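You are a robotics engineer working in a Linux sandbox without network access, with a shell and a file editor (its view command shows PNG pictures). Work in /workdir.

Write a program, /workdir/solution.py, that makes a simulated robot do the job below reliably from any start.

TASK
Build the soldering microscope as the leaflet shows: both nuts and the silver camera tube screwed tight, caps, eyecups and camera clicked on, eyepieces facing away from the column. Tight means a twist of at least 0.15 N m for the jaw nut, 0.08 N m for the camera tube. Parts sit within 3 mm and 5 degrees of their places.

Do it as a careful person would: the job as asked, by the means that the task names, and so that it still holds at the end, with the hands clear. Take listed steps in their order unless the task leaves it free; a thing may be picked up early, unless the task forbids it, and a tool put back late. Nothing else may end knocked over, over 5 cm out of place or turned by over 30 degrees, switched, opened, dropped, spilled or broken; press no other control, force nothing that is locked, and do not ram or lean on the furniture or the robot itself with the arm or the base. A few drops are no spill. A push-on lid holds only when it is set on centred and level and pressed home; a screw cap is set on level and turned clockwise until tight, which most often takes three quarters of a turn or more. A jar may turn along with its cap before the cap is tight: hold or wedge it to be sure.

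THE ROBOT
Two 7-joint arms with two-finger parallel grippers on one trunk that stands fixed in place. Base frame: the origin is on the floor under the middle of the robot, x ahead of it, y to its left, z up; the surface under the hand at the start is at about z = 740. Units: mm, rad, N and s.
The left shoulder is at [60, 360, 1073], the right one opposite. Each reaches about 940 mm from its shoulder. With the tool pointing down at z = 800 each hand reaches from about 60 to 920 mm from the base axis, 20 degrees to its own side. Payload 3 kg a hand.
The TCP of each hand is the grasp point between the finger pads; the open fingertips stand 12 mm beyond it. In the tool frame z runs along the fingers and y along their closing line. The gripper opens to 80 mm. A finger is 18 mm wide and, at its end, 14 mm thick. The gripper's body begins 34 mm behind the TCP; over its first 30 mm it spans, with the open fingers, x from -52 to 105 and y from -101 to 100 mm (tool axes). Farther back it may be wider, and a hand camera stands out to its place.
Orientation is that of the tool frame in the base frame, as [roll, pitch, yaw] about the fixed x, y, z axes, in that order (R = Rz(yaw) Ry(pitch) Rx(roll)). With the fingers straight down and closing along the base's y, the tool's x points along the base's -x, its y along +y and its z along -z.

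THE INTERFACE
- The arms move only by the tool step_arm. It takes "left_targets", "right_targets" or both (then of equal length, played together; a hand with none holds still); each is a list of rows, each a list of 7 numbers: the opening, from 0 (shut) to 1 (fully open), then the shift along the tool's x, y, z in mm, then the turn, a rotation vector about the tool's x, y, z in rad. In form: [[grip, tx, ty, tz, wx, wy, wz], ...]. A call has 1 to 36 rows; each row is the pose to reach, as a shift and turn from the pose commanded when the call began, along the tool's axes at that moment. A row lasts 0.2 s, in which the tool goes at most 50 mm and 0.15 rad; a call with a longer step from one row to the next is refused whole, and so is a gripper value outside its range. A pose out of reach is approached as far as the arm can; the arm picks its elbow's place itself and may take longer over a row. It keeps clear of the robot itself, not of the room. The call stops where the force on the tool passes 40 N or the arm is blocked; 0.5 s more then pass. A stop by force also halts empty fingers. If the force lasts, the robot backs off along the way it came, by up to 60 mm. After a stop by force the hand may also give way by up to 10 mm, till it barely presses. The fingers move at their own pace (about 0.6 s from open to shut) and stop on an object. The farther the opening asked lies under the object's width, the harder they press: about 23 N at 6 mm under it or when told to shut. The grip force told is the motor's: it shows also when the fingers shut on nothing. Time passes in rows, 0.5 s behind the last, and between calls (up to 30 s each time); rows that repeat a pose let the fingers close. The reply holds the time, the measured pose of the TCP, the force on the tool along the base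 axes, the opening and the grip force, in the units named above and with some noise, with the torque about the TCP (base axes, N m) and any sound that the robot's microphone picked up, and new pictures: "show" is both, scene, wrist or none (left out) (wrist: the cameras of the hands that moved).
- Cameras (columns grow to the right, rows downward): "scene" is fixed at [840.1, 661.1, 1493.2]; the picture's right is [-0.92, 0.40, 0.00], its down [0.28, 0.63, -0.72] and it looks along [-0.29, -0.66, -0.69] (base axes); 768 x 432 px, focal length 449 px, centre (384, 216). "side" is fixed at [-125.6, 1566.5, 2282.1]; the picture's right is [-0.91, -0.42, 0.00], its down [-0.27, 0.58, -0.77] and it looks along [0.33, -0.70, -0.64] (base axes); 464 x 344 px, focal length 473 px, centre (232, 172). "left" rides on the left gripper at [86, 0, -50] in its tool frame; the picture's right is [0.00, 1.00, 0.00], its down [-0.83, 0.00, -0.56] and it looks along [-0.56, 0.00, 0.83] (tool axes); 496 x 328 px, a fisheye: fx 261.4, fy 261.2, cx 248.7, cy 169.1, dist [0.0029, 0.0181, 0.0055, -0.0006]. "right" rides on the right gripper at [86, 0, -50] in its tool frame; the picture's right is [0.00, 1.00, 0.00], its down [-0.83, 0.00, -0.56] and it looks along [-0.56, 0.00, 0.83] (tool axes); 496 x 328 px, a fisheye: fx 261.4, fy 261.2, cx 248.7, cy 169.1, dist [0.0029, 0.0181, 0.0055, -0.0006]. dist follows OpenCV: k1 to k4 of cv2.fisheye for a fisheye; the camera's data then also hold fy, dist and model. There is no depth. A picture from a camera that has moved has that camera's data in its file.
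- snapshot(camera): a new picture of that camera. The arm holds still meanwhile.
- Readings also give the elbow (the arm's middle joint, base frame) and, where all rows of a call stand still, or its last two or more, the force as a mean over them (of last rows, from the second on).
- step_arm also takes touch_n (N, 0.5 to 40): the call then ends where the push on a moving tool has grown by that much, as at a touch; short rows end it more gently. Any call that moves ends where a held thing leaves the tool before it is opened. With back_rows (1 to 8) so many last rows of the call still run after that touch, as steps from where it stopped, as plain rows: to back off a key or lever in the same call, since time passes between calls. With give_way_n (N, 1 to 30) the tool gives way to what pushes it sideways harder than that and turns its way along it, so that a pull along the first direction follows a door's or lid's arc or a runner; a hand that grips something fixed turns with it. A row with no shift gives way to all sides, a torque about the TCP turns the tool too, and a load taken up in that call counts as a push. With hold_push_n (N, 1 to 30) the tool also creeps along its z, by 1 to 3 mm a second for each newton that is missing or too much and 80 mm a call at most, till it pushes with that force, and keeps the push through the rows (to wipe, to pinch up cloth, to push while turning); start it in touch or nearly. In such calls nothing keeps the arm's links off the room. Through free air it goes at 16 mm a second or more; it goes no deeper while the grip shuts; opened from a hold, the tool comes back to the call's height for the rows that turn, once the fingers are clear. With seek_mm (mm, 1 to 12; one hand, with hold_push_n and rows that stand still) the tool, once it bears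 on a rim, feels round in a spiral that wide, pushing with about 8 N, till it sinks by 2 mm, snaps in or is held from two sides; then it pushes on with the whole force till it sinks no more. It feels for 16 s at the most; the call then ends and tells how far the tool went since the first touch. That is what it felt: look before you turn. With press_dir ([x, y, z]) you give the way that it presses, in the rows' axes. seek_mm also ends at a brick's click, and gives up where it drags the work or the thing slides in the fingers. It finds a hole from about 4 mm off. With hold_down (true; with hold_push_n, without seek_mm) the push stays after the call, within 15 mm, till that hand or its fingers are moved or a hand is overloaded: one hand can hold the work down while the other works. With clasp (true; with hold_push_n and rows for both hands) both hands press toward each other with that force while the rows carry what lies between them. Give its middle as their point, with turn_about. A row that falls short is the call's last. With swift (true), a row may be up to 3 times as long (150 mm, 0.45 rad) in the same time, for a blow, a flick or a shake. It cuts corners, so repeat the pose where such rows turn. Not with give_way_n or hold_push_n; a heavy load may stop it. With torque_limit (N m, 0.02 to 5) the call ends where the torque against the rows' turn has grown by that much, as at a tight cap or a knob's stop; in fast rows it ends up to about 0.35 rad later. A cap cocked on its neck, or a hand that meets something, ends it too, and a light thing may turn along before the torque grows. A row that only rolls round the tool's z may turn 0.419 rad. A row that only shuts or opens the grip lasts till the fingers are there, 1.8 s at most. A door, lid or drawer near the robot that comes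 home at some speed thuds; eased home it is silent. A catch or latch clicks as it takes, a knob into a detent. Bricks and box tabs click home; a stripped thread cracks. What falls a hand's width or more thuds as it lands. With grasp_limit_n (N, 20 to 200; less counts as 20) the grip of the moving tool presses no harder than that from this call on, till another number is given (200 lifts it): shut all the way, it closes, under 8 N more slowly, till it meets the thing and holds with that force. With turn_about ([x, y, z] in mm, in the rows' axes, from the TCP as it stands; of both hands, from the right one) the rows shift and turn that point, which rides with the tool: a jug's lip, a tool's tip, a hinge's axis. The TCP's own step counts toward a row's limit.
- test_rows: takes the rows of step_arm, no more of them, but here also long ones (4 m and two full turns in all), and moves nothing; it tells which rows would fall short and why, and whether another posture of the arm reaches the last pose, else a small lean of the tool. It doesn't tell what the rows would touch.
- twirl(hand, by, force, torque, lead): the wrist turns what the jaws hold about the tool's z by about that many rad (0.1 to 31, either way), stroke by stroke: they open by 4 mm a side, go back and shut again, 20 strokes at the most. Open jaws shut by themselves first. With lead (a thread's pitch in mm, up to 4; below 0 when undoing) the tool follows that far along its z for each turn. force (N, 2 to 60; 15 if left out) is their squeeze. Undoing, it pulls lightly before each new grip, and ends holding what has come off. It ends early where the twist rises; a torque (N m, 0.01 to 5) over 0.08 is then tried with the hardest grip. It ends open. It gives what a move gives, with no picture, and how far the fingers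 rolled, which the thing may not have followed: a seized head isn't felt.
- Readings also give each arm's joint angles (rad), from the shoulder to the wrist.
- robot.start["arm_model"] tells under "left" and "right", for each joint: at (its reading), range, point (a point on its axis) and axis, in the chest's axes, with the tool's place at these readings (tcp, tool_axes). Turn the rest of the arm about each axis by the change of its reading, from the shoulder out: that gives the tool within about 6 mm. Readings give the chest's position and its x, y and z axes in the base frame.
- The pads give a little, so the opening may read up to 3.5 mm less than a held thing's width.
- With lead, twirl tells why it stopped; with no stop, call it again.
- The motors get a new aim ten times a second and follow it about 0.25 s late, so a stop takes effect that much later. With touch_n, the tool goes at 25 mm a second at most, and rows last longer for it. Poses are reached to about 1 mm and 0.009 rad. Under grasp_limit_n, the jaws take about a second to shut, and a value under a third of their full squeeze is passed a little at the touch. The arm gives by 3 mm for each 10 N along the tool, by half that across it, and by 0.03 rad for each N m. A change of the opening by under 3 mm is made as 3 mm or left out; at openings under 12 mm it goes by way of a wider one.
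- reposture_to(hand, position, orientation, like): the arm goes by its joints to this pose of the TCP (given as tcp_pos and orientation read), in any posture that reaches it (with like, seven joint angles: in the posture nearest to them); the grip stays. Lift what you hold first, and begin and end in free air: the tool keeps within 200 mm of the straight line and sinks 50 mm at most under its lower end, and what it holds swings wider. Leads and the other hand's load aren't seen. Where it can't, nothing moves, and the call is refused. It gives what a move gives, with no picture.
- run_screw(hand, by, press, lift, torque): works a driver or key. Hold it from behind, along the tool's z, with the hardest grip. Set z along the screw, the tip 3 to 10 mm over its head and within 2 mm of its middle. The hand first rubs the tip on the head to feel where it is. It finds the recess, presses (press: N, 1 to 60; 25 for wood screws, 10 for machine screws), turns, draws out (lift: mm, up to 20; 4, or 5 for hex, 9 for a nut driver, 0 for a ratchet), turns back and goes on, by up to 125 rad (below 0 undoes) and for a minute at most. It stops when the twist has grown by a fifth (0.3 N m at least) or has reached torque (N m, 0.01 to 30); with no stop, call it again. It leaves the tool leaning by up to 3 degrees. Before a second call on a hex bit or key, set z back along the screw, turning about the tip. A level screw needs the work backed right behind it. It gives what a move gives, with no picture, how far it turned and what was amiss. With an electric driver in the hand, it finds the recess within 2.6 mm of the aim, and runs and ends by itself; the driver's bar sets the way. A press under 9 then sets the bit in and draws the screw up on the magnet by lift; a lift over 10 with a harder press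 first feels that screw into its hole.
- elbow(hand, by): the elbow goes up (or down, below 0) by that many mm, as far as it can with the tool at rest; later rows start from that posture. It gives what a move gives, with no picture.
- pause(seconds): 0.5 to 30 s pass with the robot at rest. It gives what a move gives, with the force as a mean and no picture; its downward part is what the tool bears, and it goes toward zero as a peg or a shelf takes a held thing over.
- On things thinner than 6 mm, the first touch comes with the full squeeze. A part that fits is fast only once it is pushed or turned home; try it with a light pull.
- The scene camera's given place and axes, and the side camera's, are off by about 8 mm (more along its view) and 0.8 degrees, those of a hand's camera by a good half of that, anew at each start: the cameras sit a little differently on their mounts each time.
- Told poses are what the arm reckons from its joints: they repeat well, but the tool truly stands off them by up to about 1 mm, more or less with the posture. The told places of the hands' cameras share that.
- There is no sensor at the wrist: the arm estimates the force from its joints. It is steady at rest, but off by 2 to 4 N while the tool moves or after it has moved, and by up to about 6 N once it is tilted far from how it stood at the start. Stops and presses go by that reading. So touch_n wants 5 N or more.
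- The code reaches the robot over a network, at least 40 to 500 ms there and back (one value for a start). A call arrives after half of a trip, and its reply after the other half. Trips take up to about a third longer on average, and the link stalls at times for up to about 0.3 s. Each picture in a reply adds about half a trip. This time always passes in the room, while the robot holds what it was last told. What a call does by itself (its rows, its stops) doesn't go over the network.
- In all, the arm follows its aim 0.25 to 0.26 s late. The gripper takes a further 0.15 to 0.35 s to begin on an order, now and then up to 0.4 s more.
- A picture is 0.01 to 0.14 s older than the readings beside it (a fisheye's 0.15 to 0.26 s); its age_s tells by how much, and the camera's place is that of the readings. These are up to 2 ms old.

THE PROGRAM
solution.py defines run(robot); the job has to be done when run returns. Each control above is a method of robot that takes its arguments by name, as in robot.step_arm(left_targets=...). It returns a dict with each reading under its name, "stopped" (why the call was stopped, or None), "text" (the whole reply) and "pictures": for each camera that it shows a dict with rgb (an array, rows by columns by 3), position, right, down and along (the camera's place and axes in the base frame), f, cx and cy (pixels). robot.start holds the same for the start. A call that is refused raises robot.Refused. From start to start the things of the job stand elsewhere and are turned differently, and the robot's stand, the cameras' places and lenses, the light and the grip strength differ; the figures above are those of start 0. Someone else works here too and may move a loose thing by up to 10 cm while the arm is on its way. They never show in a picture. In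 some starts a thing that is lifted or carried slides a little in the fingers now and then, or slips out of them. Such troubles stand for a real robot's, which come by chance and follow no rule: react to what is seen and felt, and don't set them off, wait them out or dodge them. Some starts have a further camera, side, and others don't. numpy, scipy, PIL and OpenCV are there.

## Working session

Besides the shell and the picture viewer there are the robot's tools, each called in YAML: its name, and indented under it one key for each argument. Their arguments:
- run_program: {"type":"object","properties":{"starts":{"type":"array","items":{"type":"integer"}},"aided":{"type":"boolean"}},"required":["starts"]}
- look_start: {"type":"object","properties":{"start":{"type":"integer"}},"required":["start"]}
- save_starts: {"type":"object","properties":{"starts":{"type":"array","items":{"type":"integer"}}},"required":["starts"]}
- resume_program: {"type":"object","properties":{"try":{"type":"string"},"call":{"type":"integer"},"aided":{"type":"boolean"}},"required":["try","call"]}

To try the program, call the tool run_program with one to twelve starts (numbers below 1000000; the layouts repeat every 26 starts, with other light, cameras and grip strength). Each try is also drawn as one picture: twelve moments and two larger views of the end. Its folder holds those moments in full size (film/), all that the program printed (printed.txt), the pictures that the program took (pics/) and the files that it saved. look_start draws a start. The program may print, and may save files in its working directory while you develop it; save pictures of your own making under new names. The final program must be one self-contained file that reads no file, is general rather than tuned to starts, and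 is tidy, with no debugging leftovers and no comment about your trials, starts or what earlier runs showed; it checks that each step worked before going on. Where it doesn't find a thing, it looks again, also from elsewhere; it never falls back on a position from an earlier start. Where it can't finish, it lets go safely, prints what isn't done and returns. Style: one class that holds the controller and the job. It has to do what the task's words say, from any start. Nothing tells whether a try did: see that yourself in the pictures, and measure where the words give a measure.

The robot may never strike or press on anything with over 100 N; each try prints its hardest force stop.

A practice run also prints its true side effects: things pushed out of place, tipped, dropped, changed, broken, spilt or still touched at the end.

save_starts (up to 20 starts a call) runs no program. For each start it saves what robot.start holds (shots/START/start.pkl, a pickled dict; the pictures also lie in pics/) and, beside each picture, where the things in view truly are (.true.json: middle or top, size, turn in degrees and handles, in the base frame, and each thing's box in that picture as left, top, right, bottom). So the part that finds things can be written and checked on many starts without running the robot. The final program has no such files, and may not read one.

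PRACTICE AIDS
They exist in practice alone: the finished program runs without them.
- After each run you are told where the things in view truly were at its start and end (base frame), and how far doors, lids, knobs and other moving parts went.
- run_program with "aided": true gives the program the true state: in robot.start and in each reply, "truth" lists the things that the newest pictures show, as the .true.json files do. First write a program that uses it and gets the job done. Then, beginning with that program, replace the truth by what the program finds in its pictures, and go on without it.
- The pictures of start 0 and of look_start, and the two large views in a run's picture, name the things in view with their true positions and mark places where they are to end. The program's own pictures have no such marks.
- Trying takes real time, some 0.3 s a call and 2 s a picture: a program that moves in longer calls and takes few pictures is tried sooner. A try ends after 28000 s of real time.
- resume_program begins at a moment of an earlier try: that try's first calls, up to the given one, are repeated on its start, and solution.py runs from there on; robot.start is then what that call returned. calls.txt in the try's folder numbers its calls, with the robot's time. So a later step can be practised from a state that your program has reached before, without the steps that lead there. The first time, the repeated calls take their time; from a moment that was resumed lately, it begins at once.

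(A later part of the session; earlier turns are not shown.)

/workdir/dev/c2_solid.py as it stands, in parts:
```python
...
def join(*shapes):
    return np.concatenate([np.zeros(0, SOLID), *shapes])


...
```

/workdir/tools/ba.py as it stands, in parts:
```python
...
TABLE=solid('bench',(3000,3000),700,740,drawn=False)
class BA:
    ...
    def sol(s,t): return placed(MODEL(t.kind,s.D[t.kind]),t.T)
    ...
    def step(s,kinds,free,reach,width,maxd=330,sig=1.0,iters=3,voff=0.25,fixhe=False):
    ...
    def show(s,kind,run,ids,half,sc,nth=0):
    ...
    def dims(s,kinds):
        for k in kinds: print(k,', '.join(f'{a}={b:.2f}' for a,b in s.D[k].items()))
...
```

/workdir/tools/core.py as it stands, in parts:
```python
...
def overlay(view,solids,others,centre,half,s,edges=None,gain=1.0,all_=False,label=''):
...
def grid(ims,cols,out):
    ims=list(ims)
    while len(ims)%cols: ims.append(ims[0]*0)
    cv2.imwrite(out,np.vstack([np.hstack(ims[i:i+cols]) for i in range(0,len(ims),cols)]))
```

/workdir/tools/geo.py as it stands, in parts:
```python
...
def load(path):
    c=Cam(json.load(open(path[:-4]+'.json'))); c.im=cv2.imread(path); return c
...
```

View /workdir/view/l1.png

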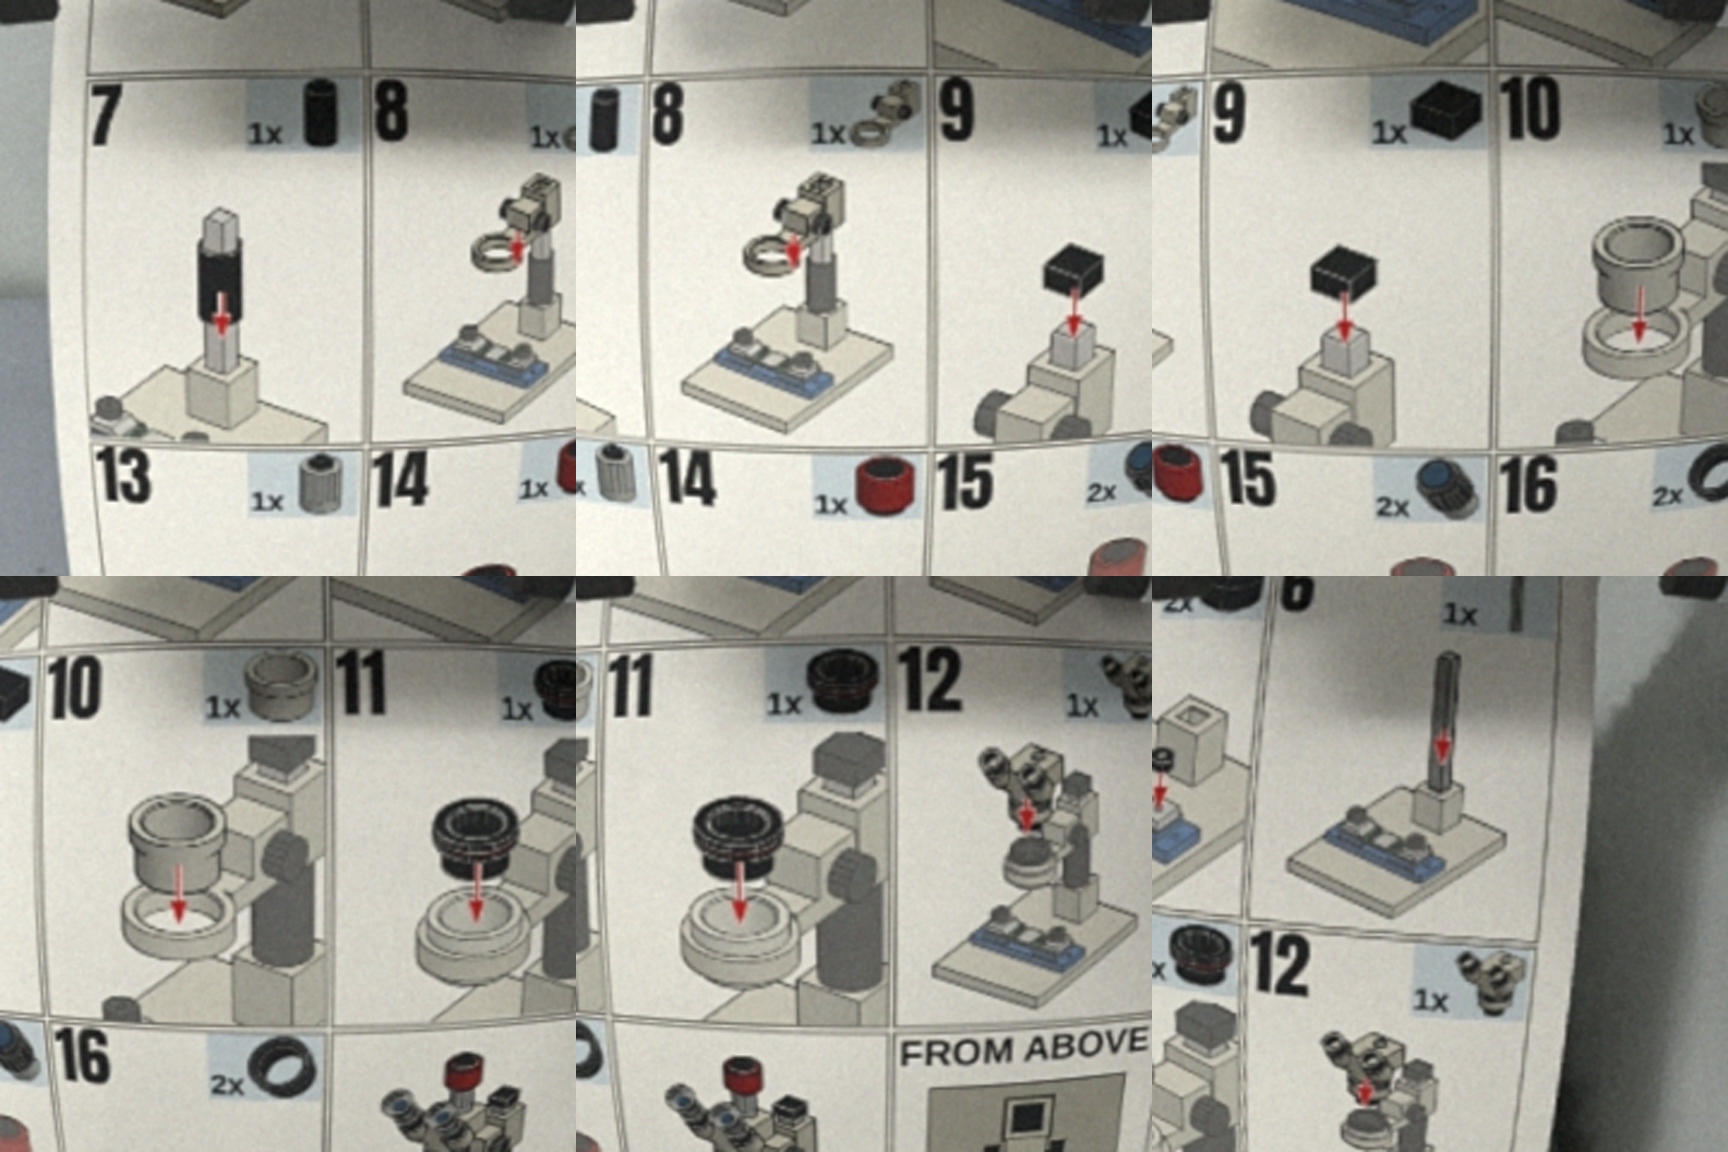

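View /workdir/view/l0.png

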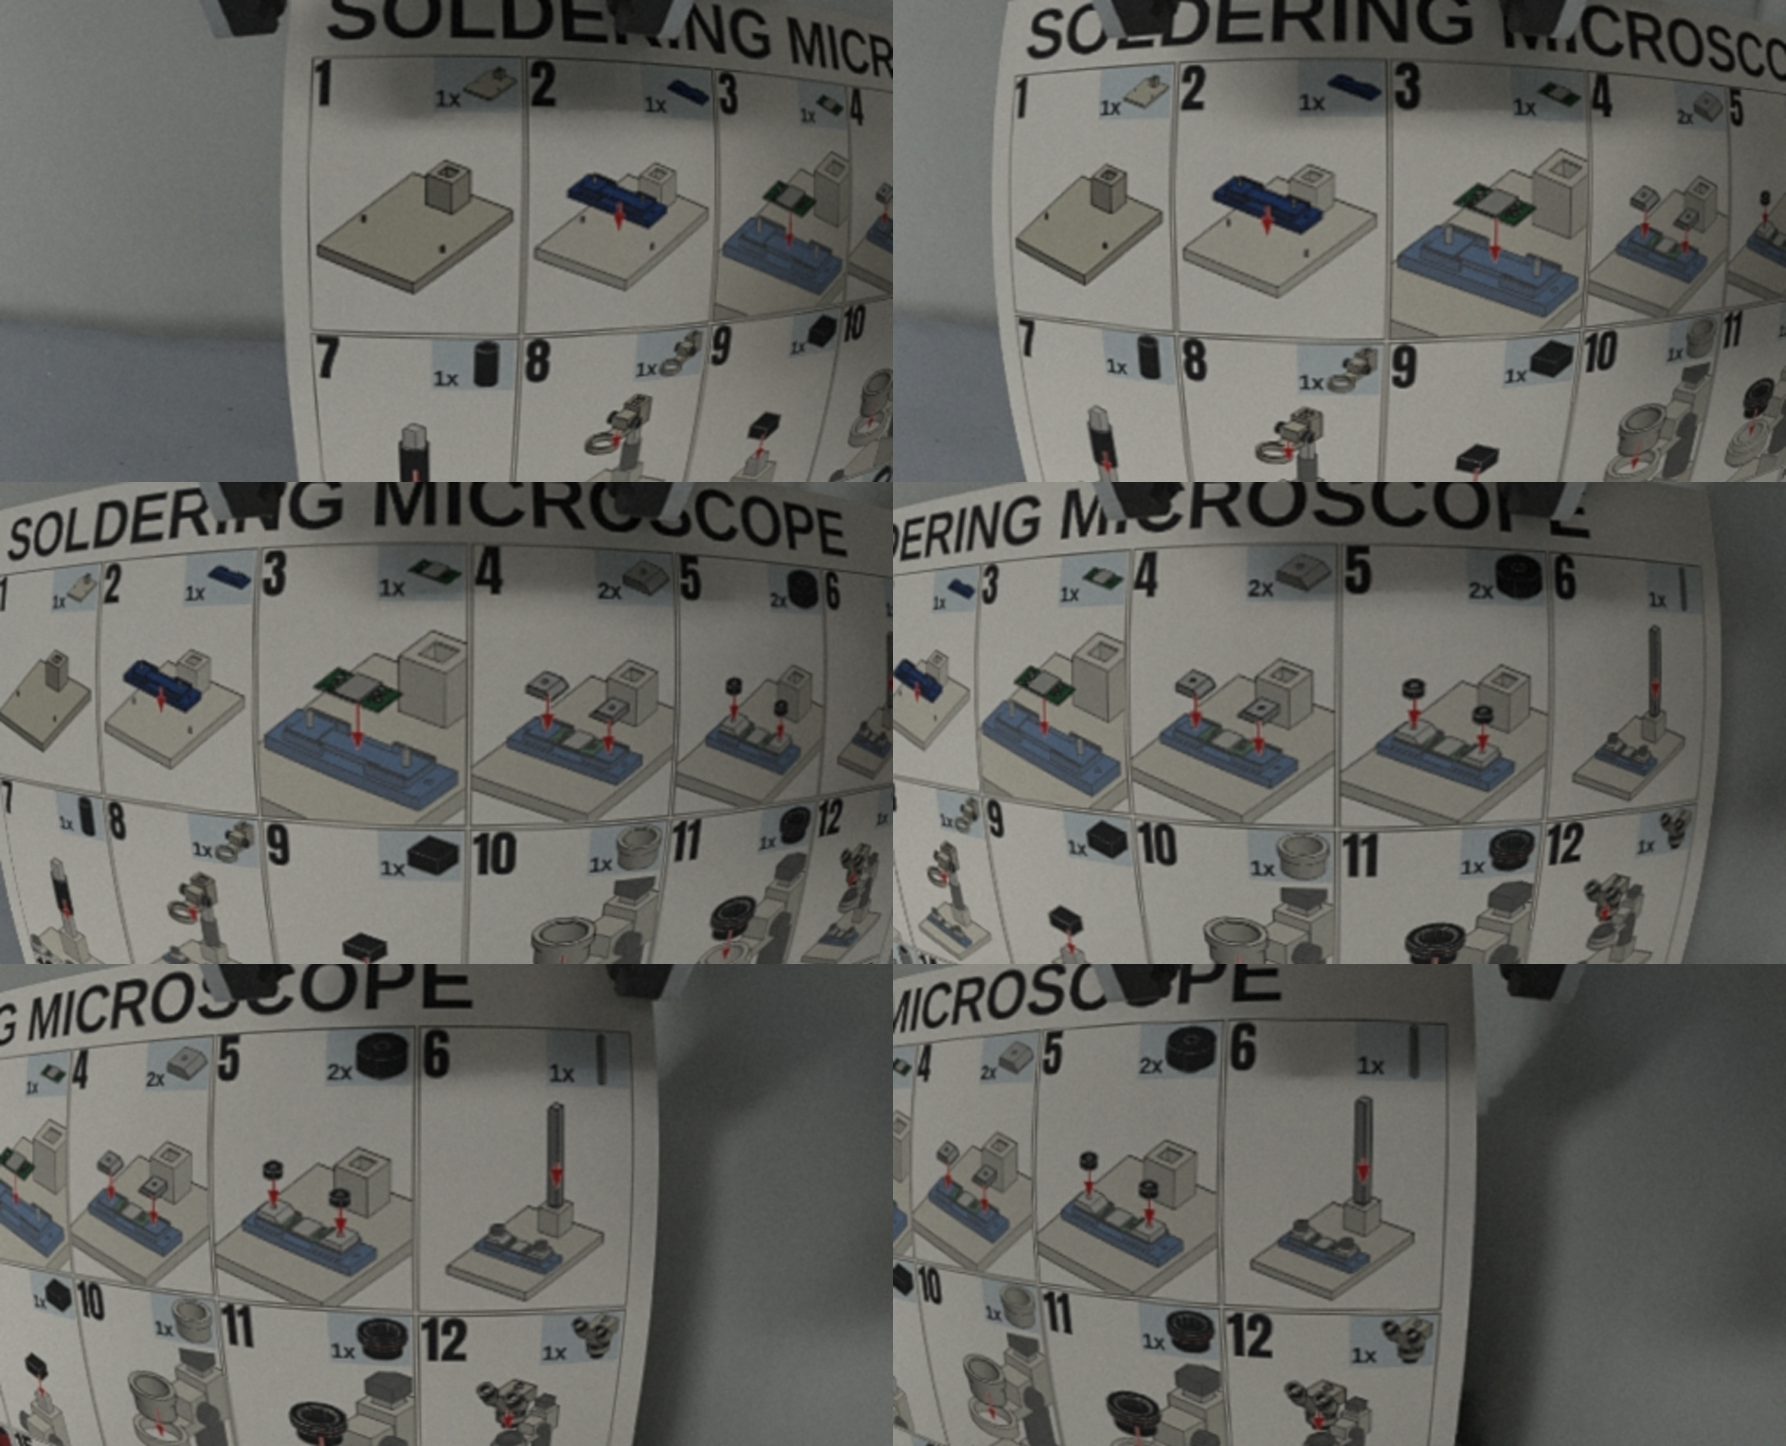

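```bash
cd /workdir; cat tools/crops.py; cat > /tmp/s1.py <<'E'
exec(open('/workdir/tools/ba.py').read())
b=pickle.load(open('/tmp/ba2.pkl','rb'))
ims=[]
for kind,ids in (('tube',[0,1,2,3]),('cup',[17,18,19,20]),('camera',[4,5]),('board',[29,30])):
    for v in b.views:
        if v.run=='004_start0' and v.k in ids:
            t=min([t for t in b.things if t.kind==kind and t.run==v.run],key=lambda t:np.linalg.norm(t.T[:2,3]-v.t[:2]))
            ims.append(overlay(v,None,TABLE,b.sol(t)['T'][:,:3,3].mean(0),60,3.5,gain=1.6 if kind=='cup' else 1.0,label=f'{v.k}'))
grid(ims,4,'/workdir/view/a.png')
E
python /tmp/s1.py
```

```text
import sys,pickle,cv2,numpy as np
sys.path.insert(0,'tools')
from geo import *
def crop(run,k,half=70,s=3.2,gain=1.6):
    r,h,name,t=pickle.load(open(f'{run}/v{k:03d}.pkl','rb'))
    p=r['pictures'][h]; c=Cam(p); u=c.proj(t)
    im=p['rgb'][...,::-1].astype(np.float32)
    M=np.array([[s,0,s*(half-u[0])],[0,s,s*(half-u[1])]])
    o=cv2.warpAffine(im,M,(int(2*half*s),)*2,flags=cv2.INTER_CUBIC)
    o=(255*np.clip(o*gain/255,0,1)**0.75).astype(np.uint8)
    o=cv2.rotate(o,cv2.ROTATE_180)
    cv2.putText(o,f'{k} {name}',(2,14),cv2.FONT_HERSHEY_SIMPLEX,0.5,(0,255,255),1)
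    return o
if __name__=='__main__':
    run,out,cols,half,s=sys.argv[1:6]; cols=int(cols)
    ims=[crop(run,int(k),int(half),float(s),1.3) for k in sys.argv[6:]]
    while len(ims)%cols: ims.append(ims[0]*0)
    cv2.imwrite(out,np.vstack([np.hstack(ims[i:i+cols]) for i in range(0,len(ims),cols)]))
```

View /workdir/view/a.png

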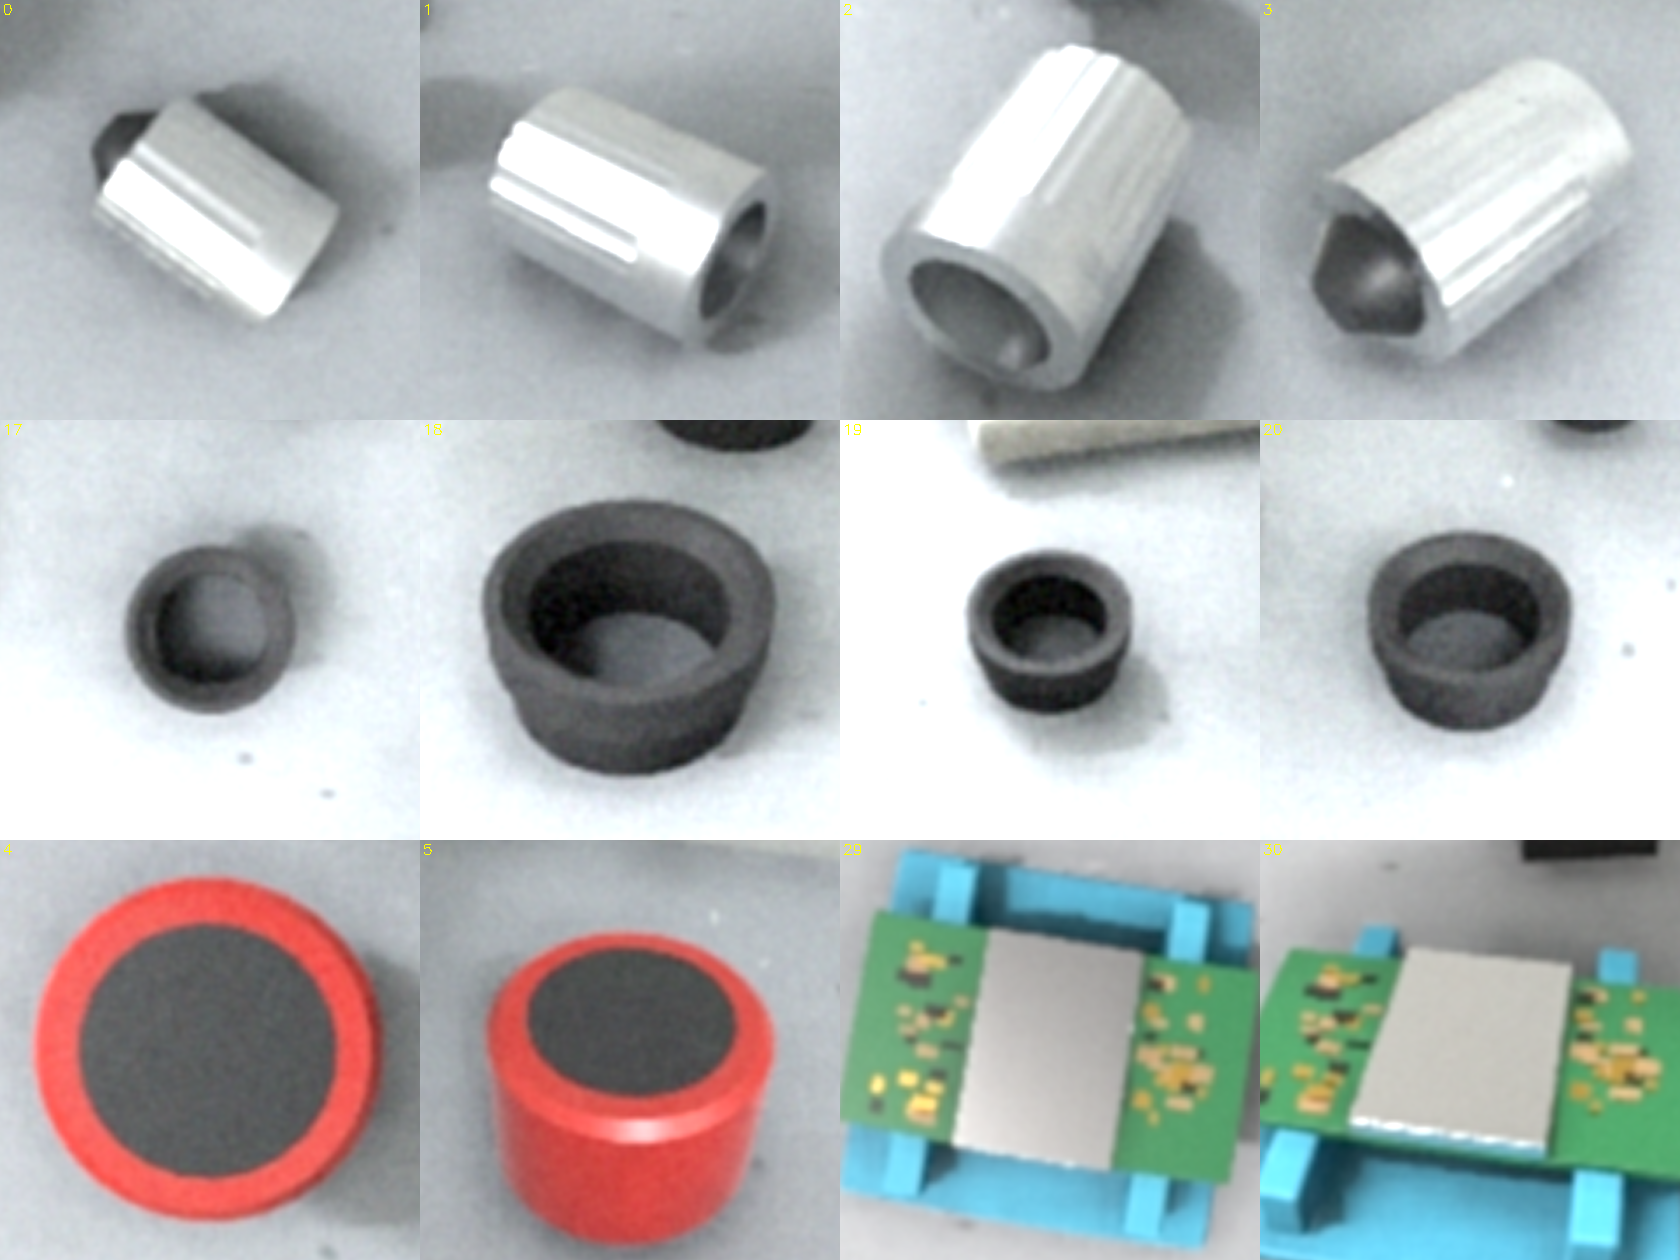

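View /workdir/view/l2.png

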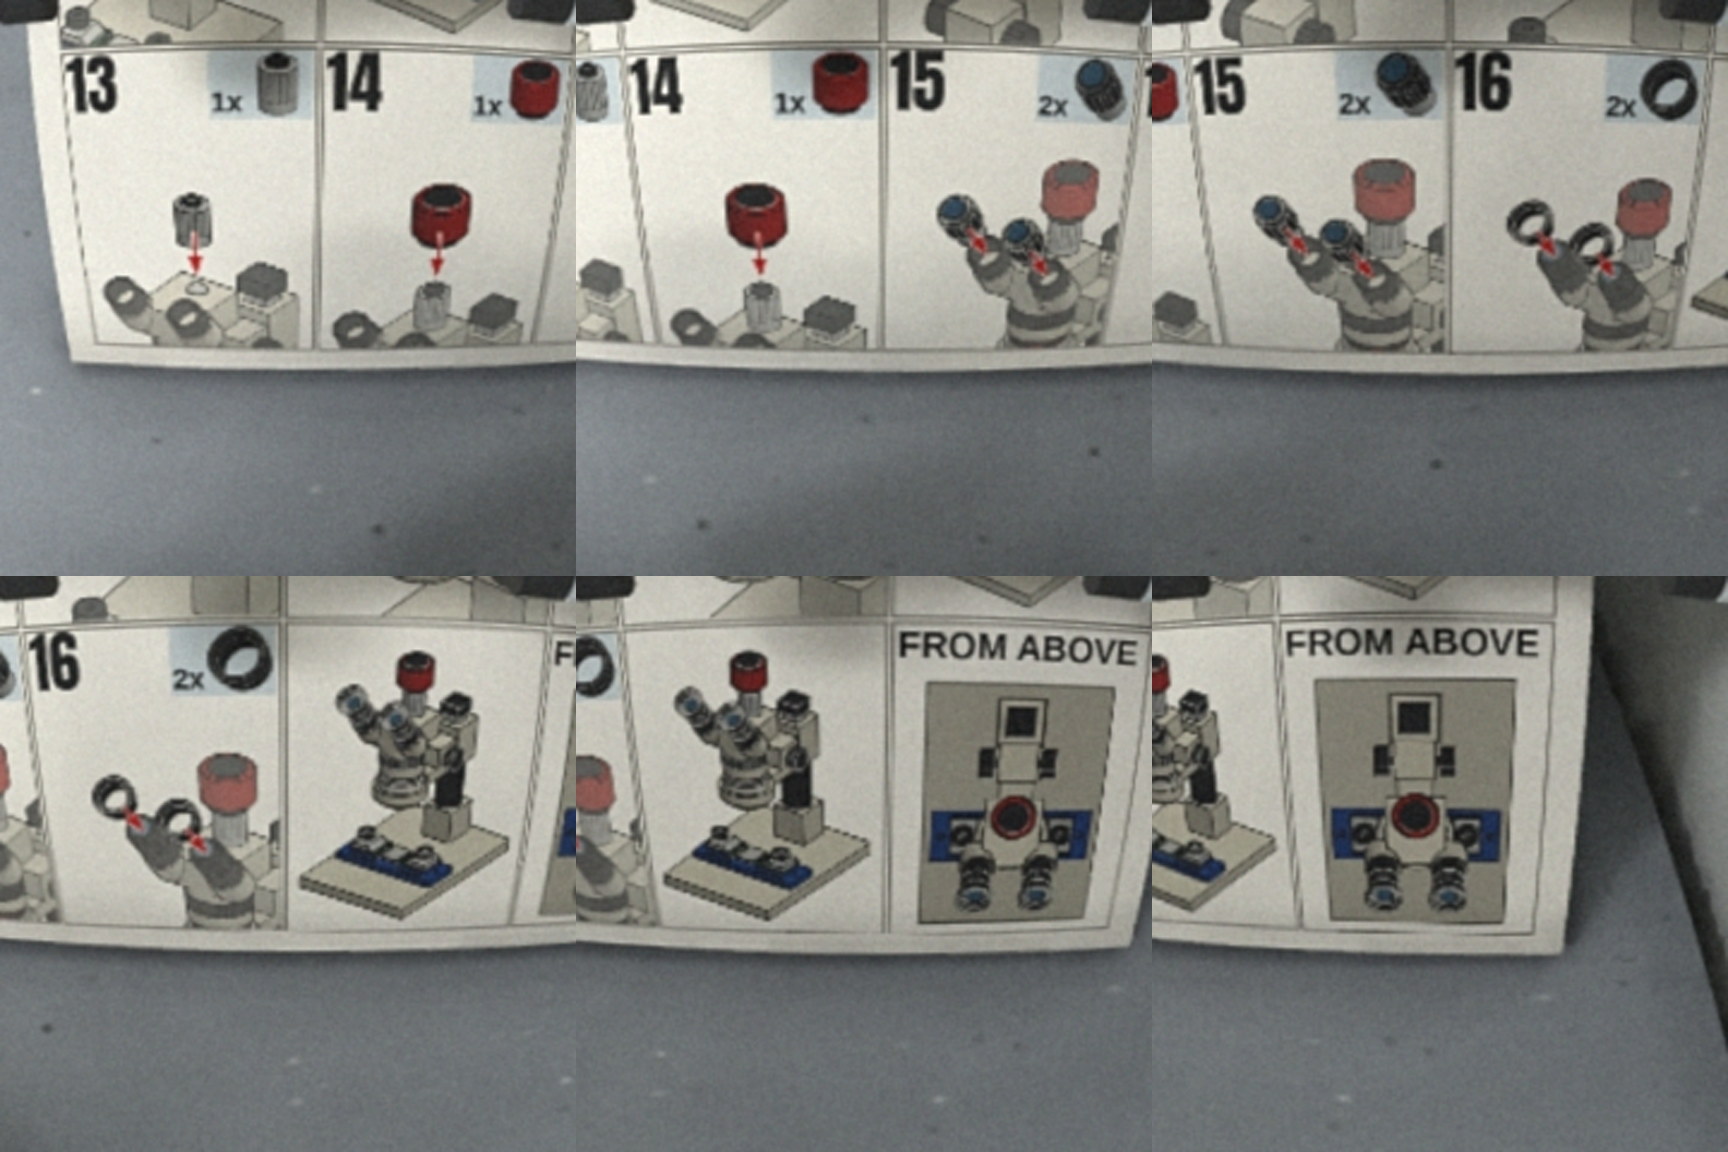

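```bash
cd /workdir; cat > /tmp/s2.py <<'E'
exec(open('/workdir/tools/ba.py').read())
b=pickle.load(open('/tmp/ba2.pkl','rb'))
M0=MODEL
def MODEL(name,d):
    if name not in('cup','camera','tube'): return M0(name,d)
    d=SimpleNamespace(**d); S=solid
    if name=='cup': return join(S('black',d.r0,0,d.h0,bore=d.ri0),S('black',d.r1,d.h0,d.h1,bore=d.ri))
    if name=='camera': return join(S('black',18,0,d.z0,drawn=False),S('red',d.r,d.z0,d.h),S('red',d.r2,d.h,d.h2),S('black',d.rt,d.h2,d.h2+0.2))
    if name=='tube': return join(S('metal',d.r,0,d.h),S('black',d.ri,-0.2,0),S('black',d.nr,d.h,d.n1),S('black',d.nr2,d.n1,d.nh))
b.D['cup']=dict(r0=16,h0=13,r1=17.5,h1=17,ri=15.5,ri0=13)
b.D['camera']=dict(z0=6,r=22,h=36,r2=20,h2=38,rt=16)
b.D['tube']=dict(r=13.4,h=34,ri=9.25,nr=8.7,n1=37,nr2=5,nh=41.5)
K=['cup','camera','tube']
for reach,w in((4,2),(3,1.2),(3,0.8),(2,0.7)):
    b.step(K,K,reach,w,fixhe=True,voff=0.05); print(b.st); b.dims(K)
ims=b.show('cup','004_start0',[17,18,19,20],60,3.5)+b.show('tube','004_start0',[0,1,2,3],60,3.5)+b.show('camera','004_start0',[4,5,6,7],60,3.5)
grid(ims,4,'/workdir/view/a.png')
E
python /tmp/s2.py
```

```text
{'camera': (0.45, 0.71), 'cup': (0.5, 0.67), 'tube': (0.5, 0.64)}
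cup r0=16.10, h0=13.28, r1=18.01, h1=16.44, ri=15.95, ri0=12.65
camera z0=7.87, r=21.80, h=35.28, r2=19.95, h2=37.31, rt=15.97
tube r=13.37, h=34.05, ri=9.24, nr=8.50, n1=36.63, nr2=4.66, nh=40.87
{'camera': (0.32, 0.67), 'cup': (0.33, 0.6), 'tube': (0.35, 0.59)}
cup r0=16.02, h0=13.53, r1=17.98, h1=16.50, ri=15.62, ri0=12.63
camera z0=8.11, r=21.78, h=35.18, r2=19.92, h2=37.29, rt=15.90
tube r=13.40, h=34.08, ri=9.24, nr=8.63, n1=36.44, nr2=4.70, nh=40.86
{'camera': (0.27, 0.6), 'cup': (0.26, 0.56), 'tube': (0.28, 0.53)}
cup r0=15.99, h0=13.60, r1=17.95, h1=16.53, ri=15.44, ri0=12.62
camera z0=8.15, r=21.81, h=35.16, r2=19.92, h2=37.28, rt=15.90
tube r=13.42, h=34.09, ri=9.24, nr=8.71, n1=36.29, nr2=4.62, nh=40.87
{'camera': (0.25, 0.57), 'cup': (0.23, 0.55), 'tube': (0.25, 0.5)}
cup r0=15.96, h0=13.63, r1=17.95, h1=16.55, ri=15.17, ri0=12.63
camera z0=8.21, r=21.83, h=35.18, r2=19.90, h2=37.30, rt=15.90
tube r=13.43, h=34.08, ri=9.24, nr=8.73, n1=36.16, nr2=4.50, nh=40.91
```

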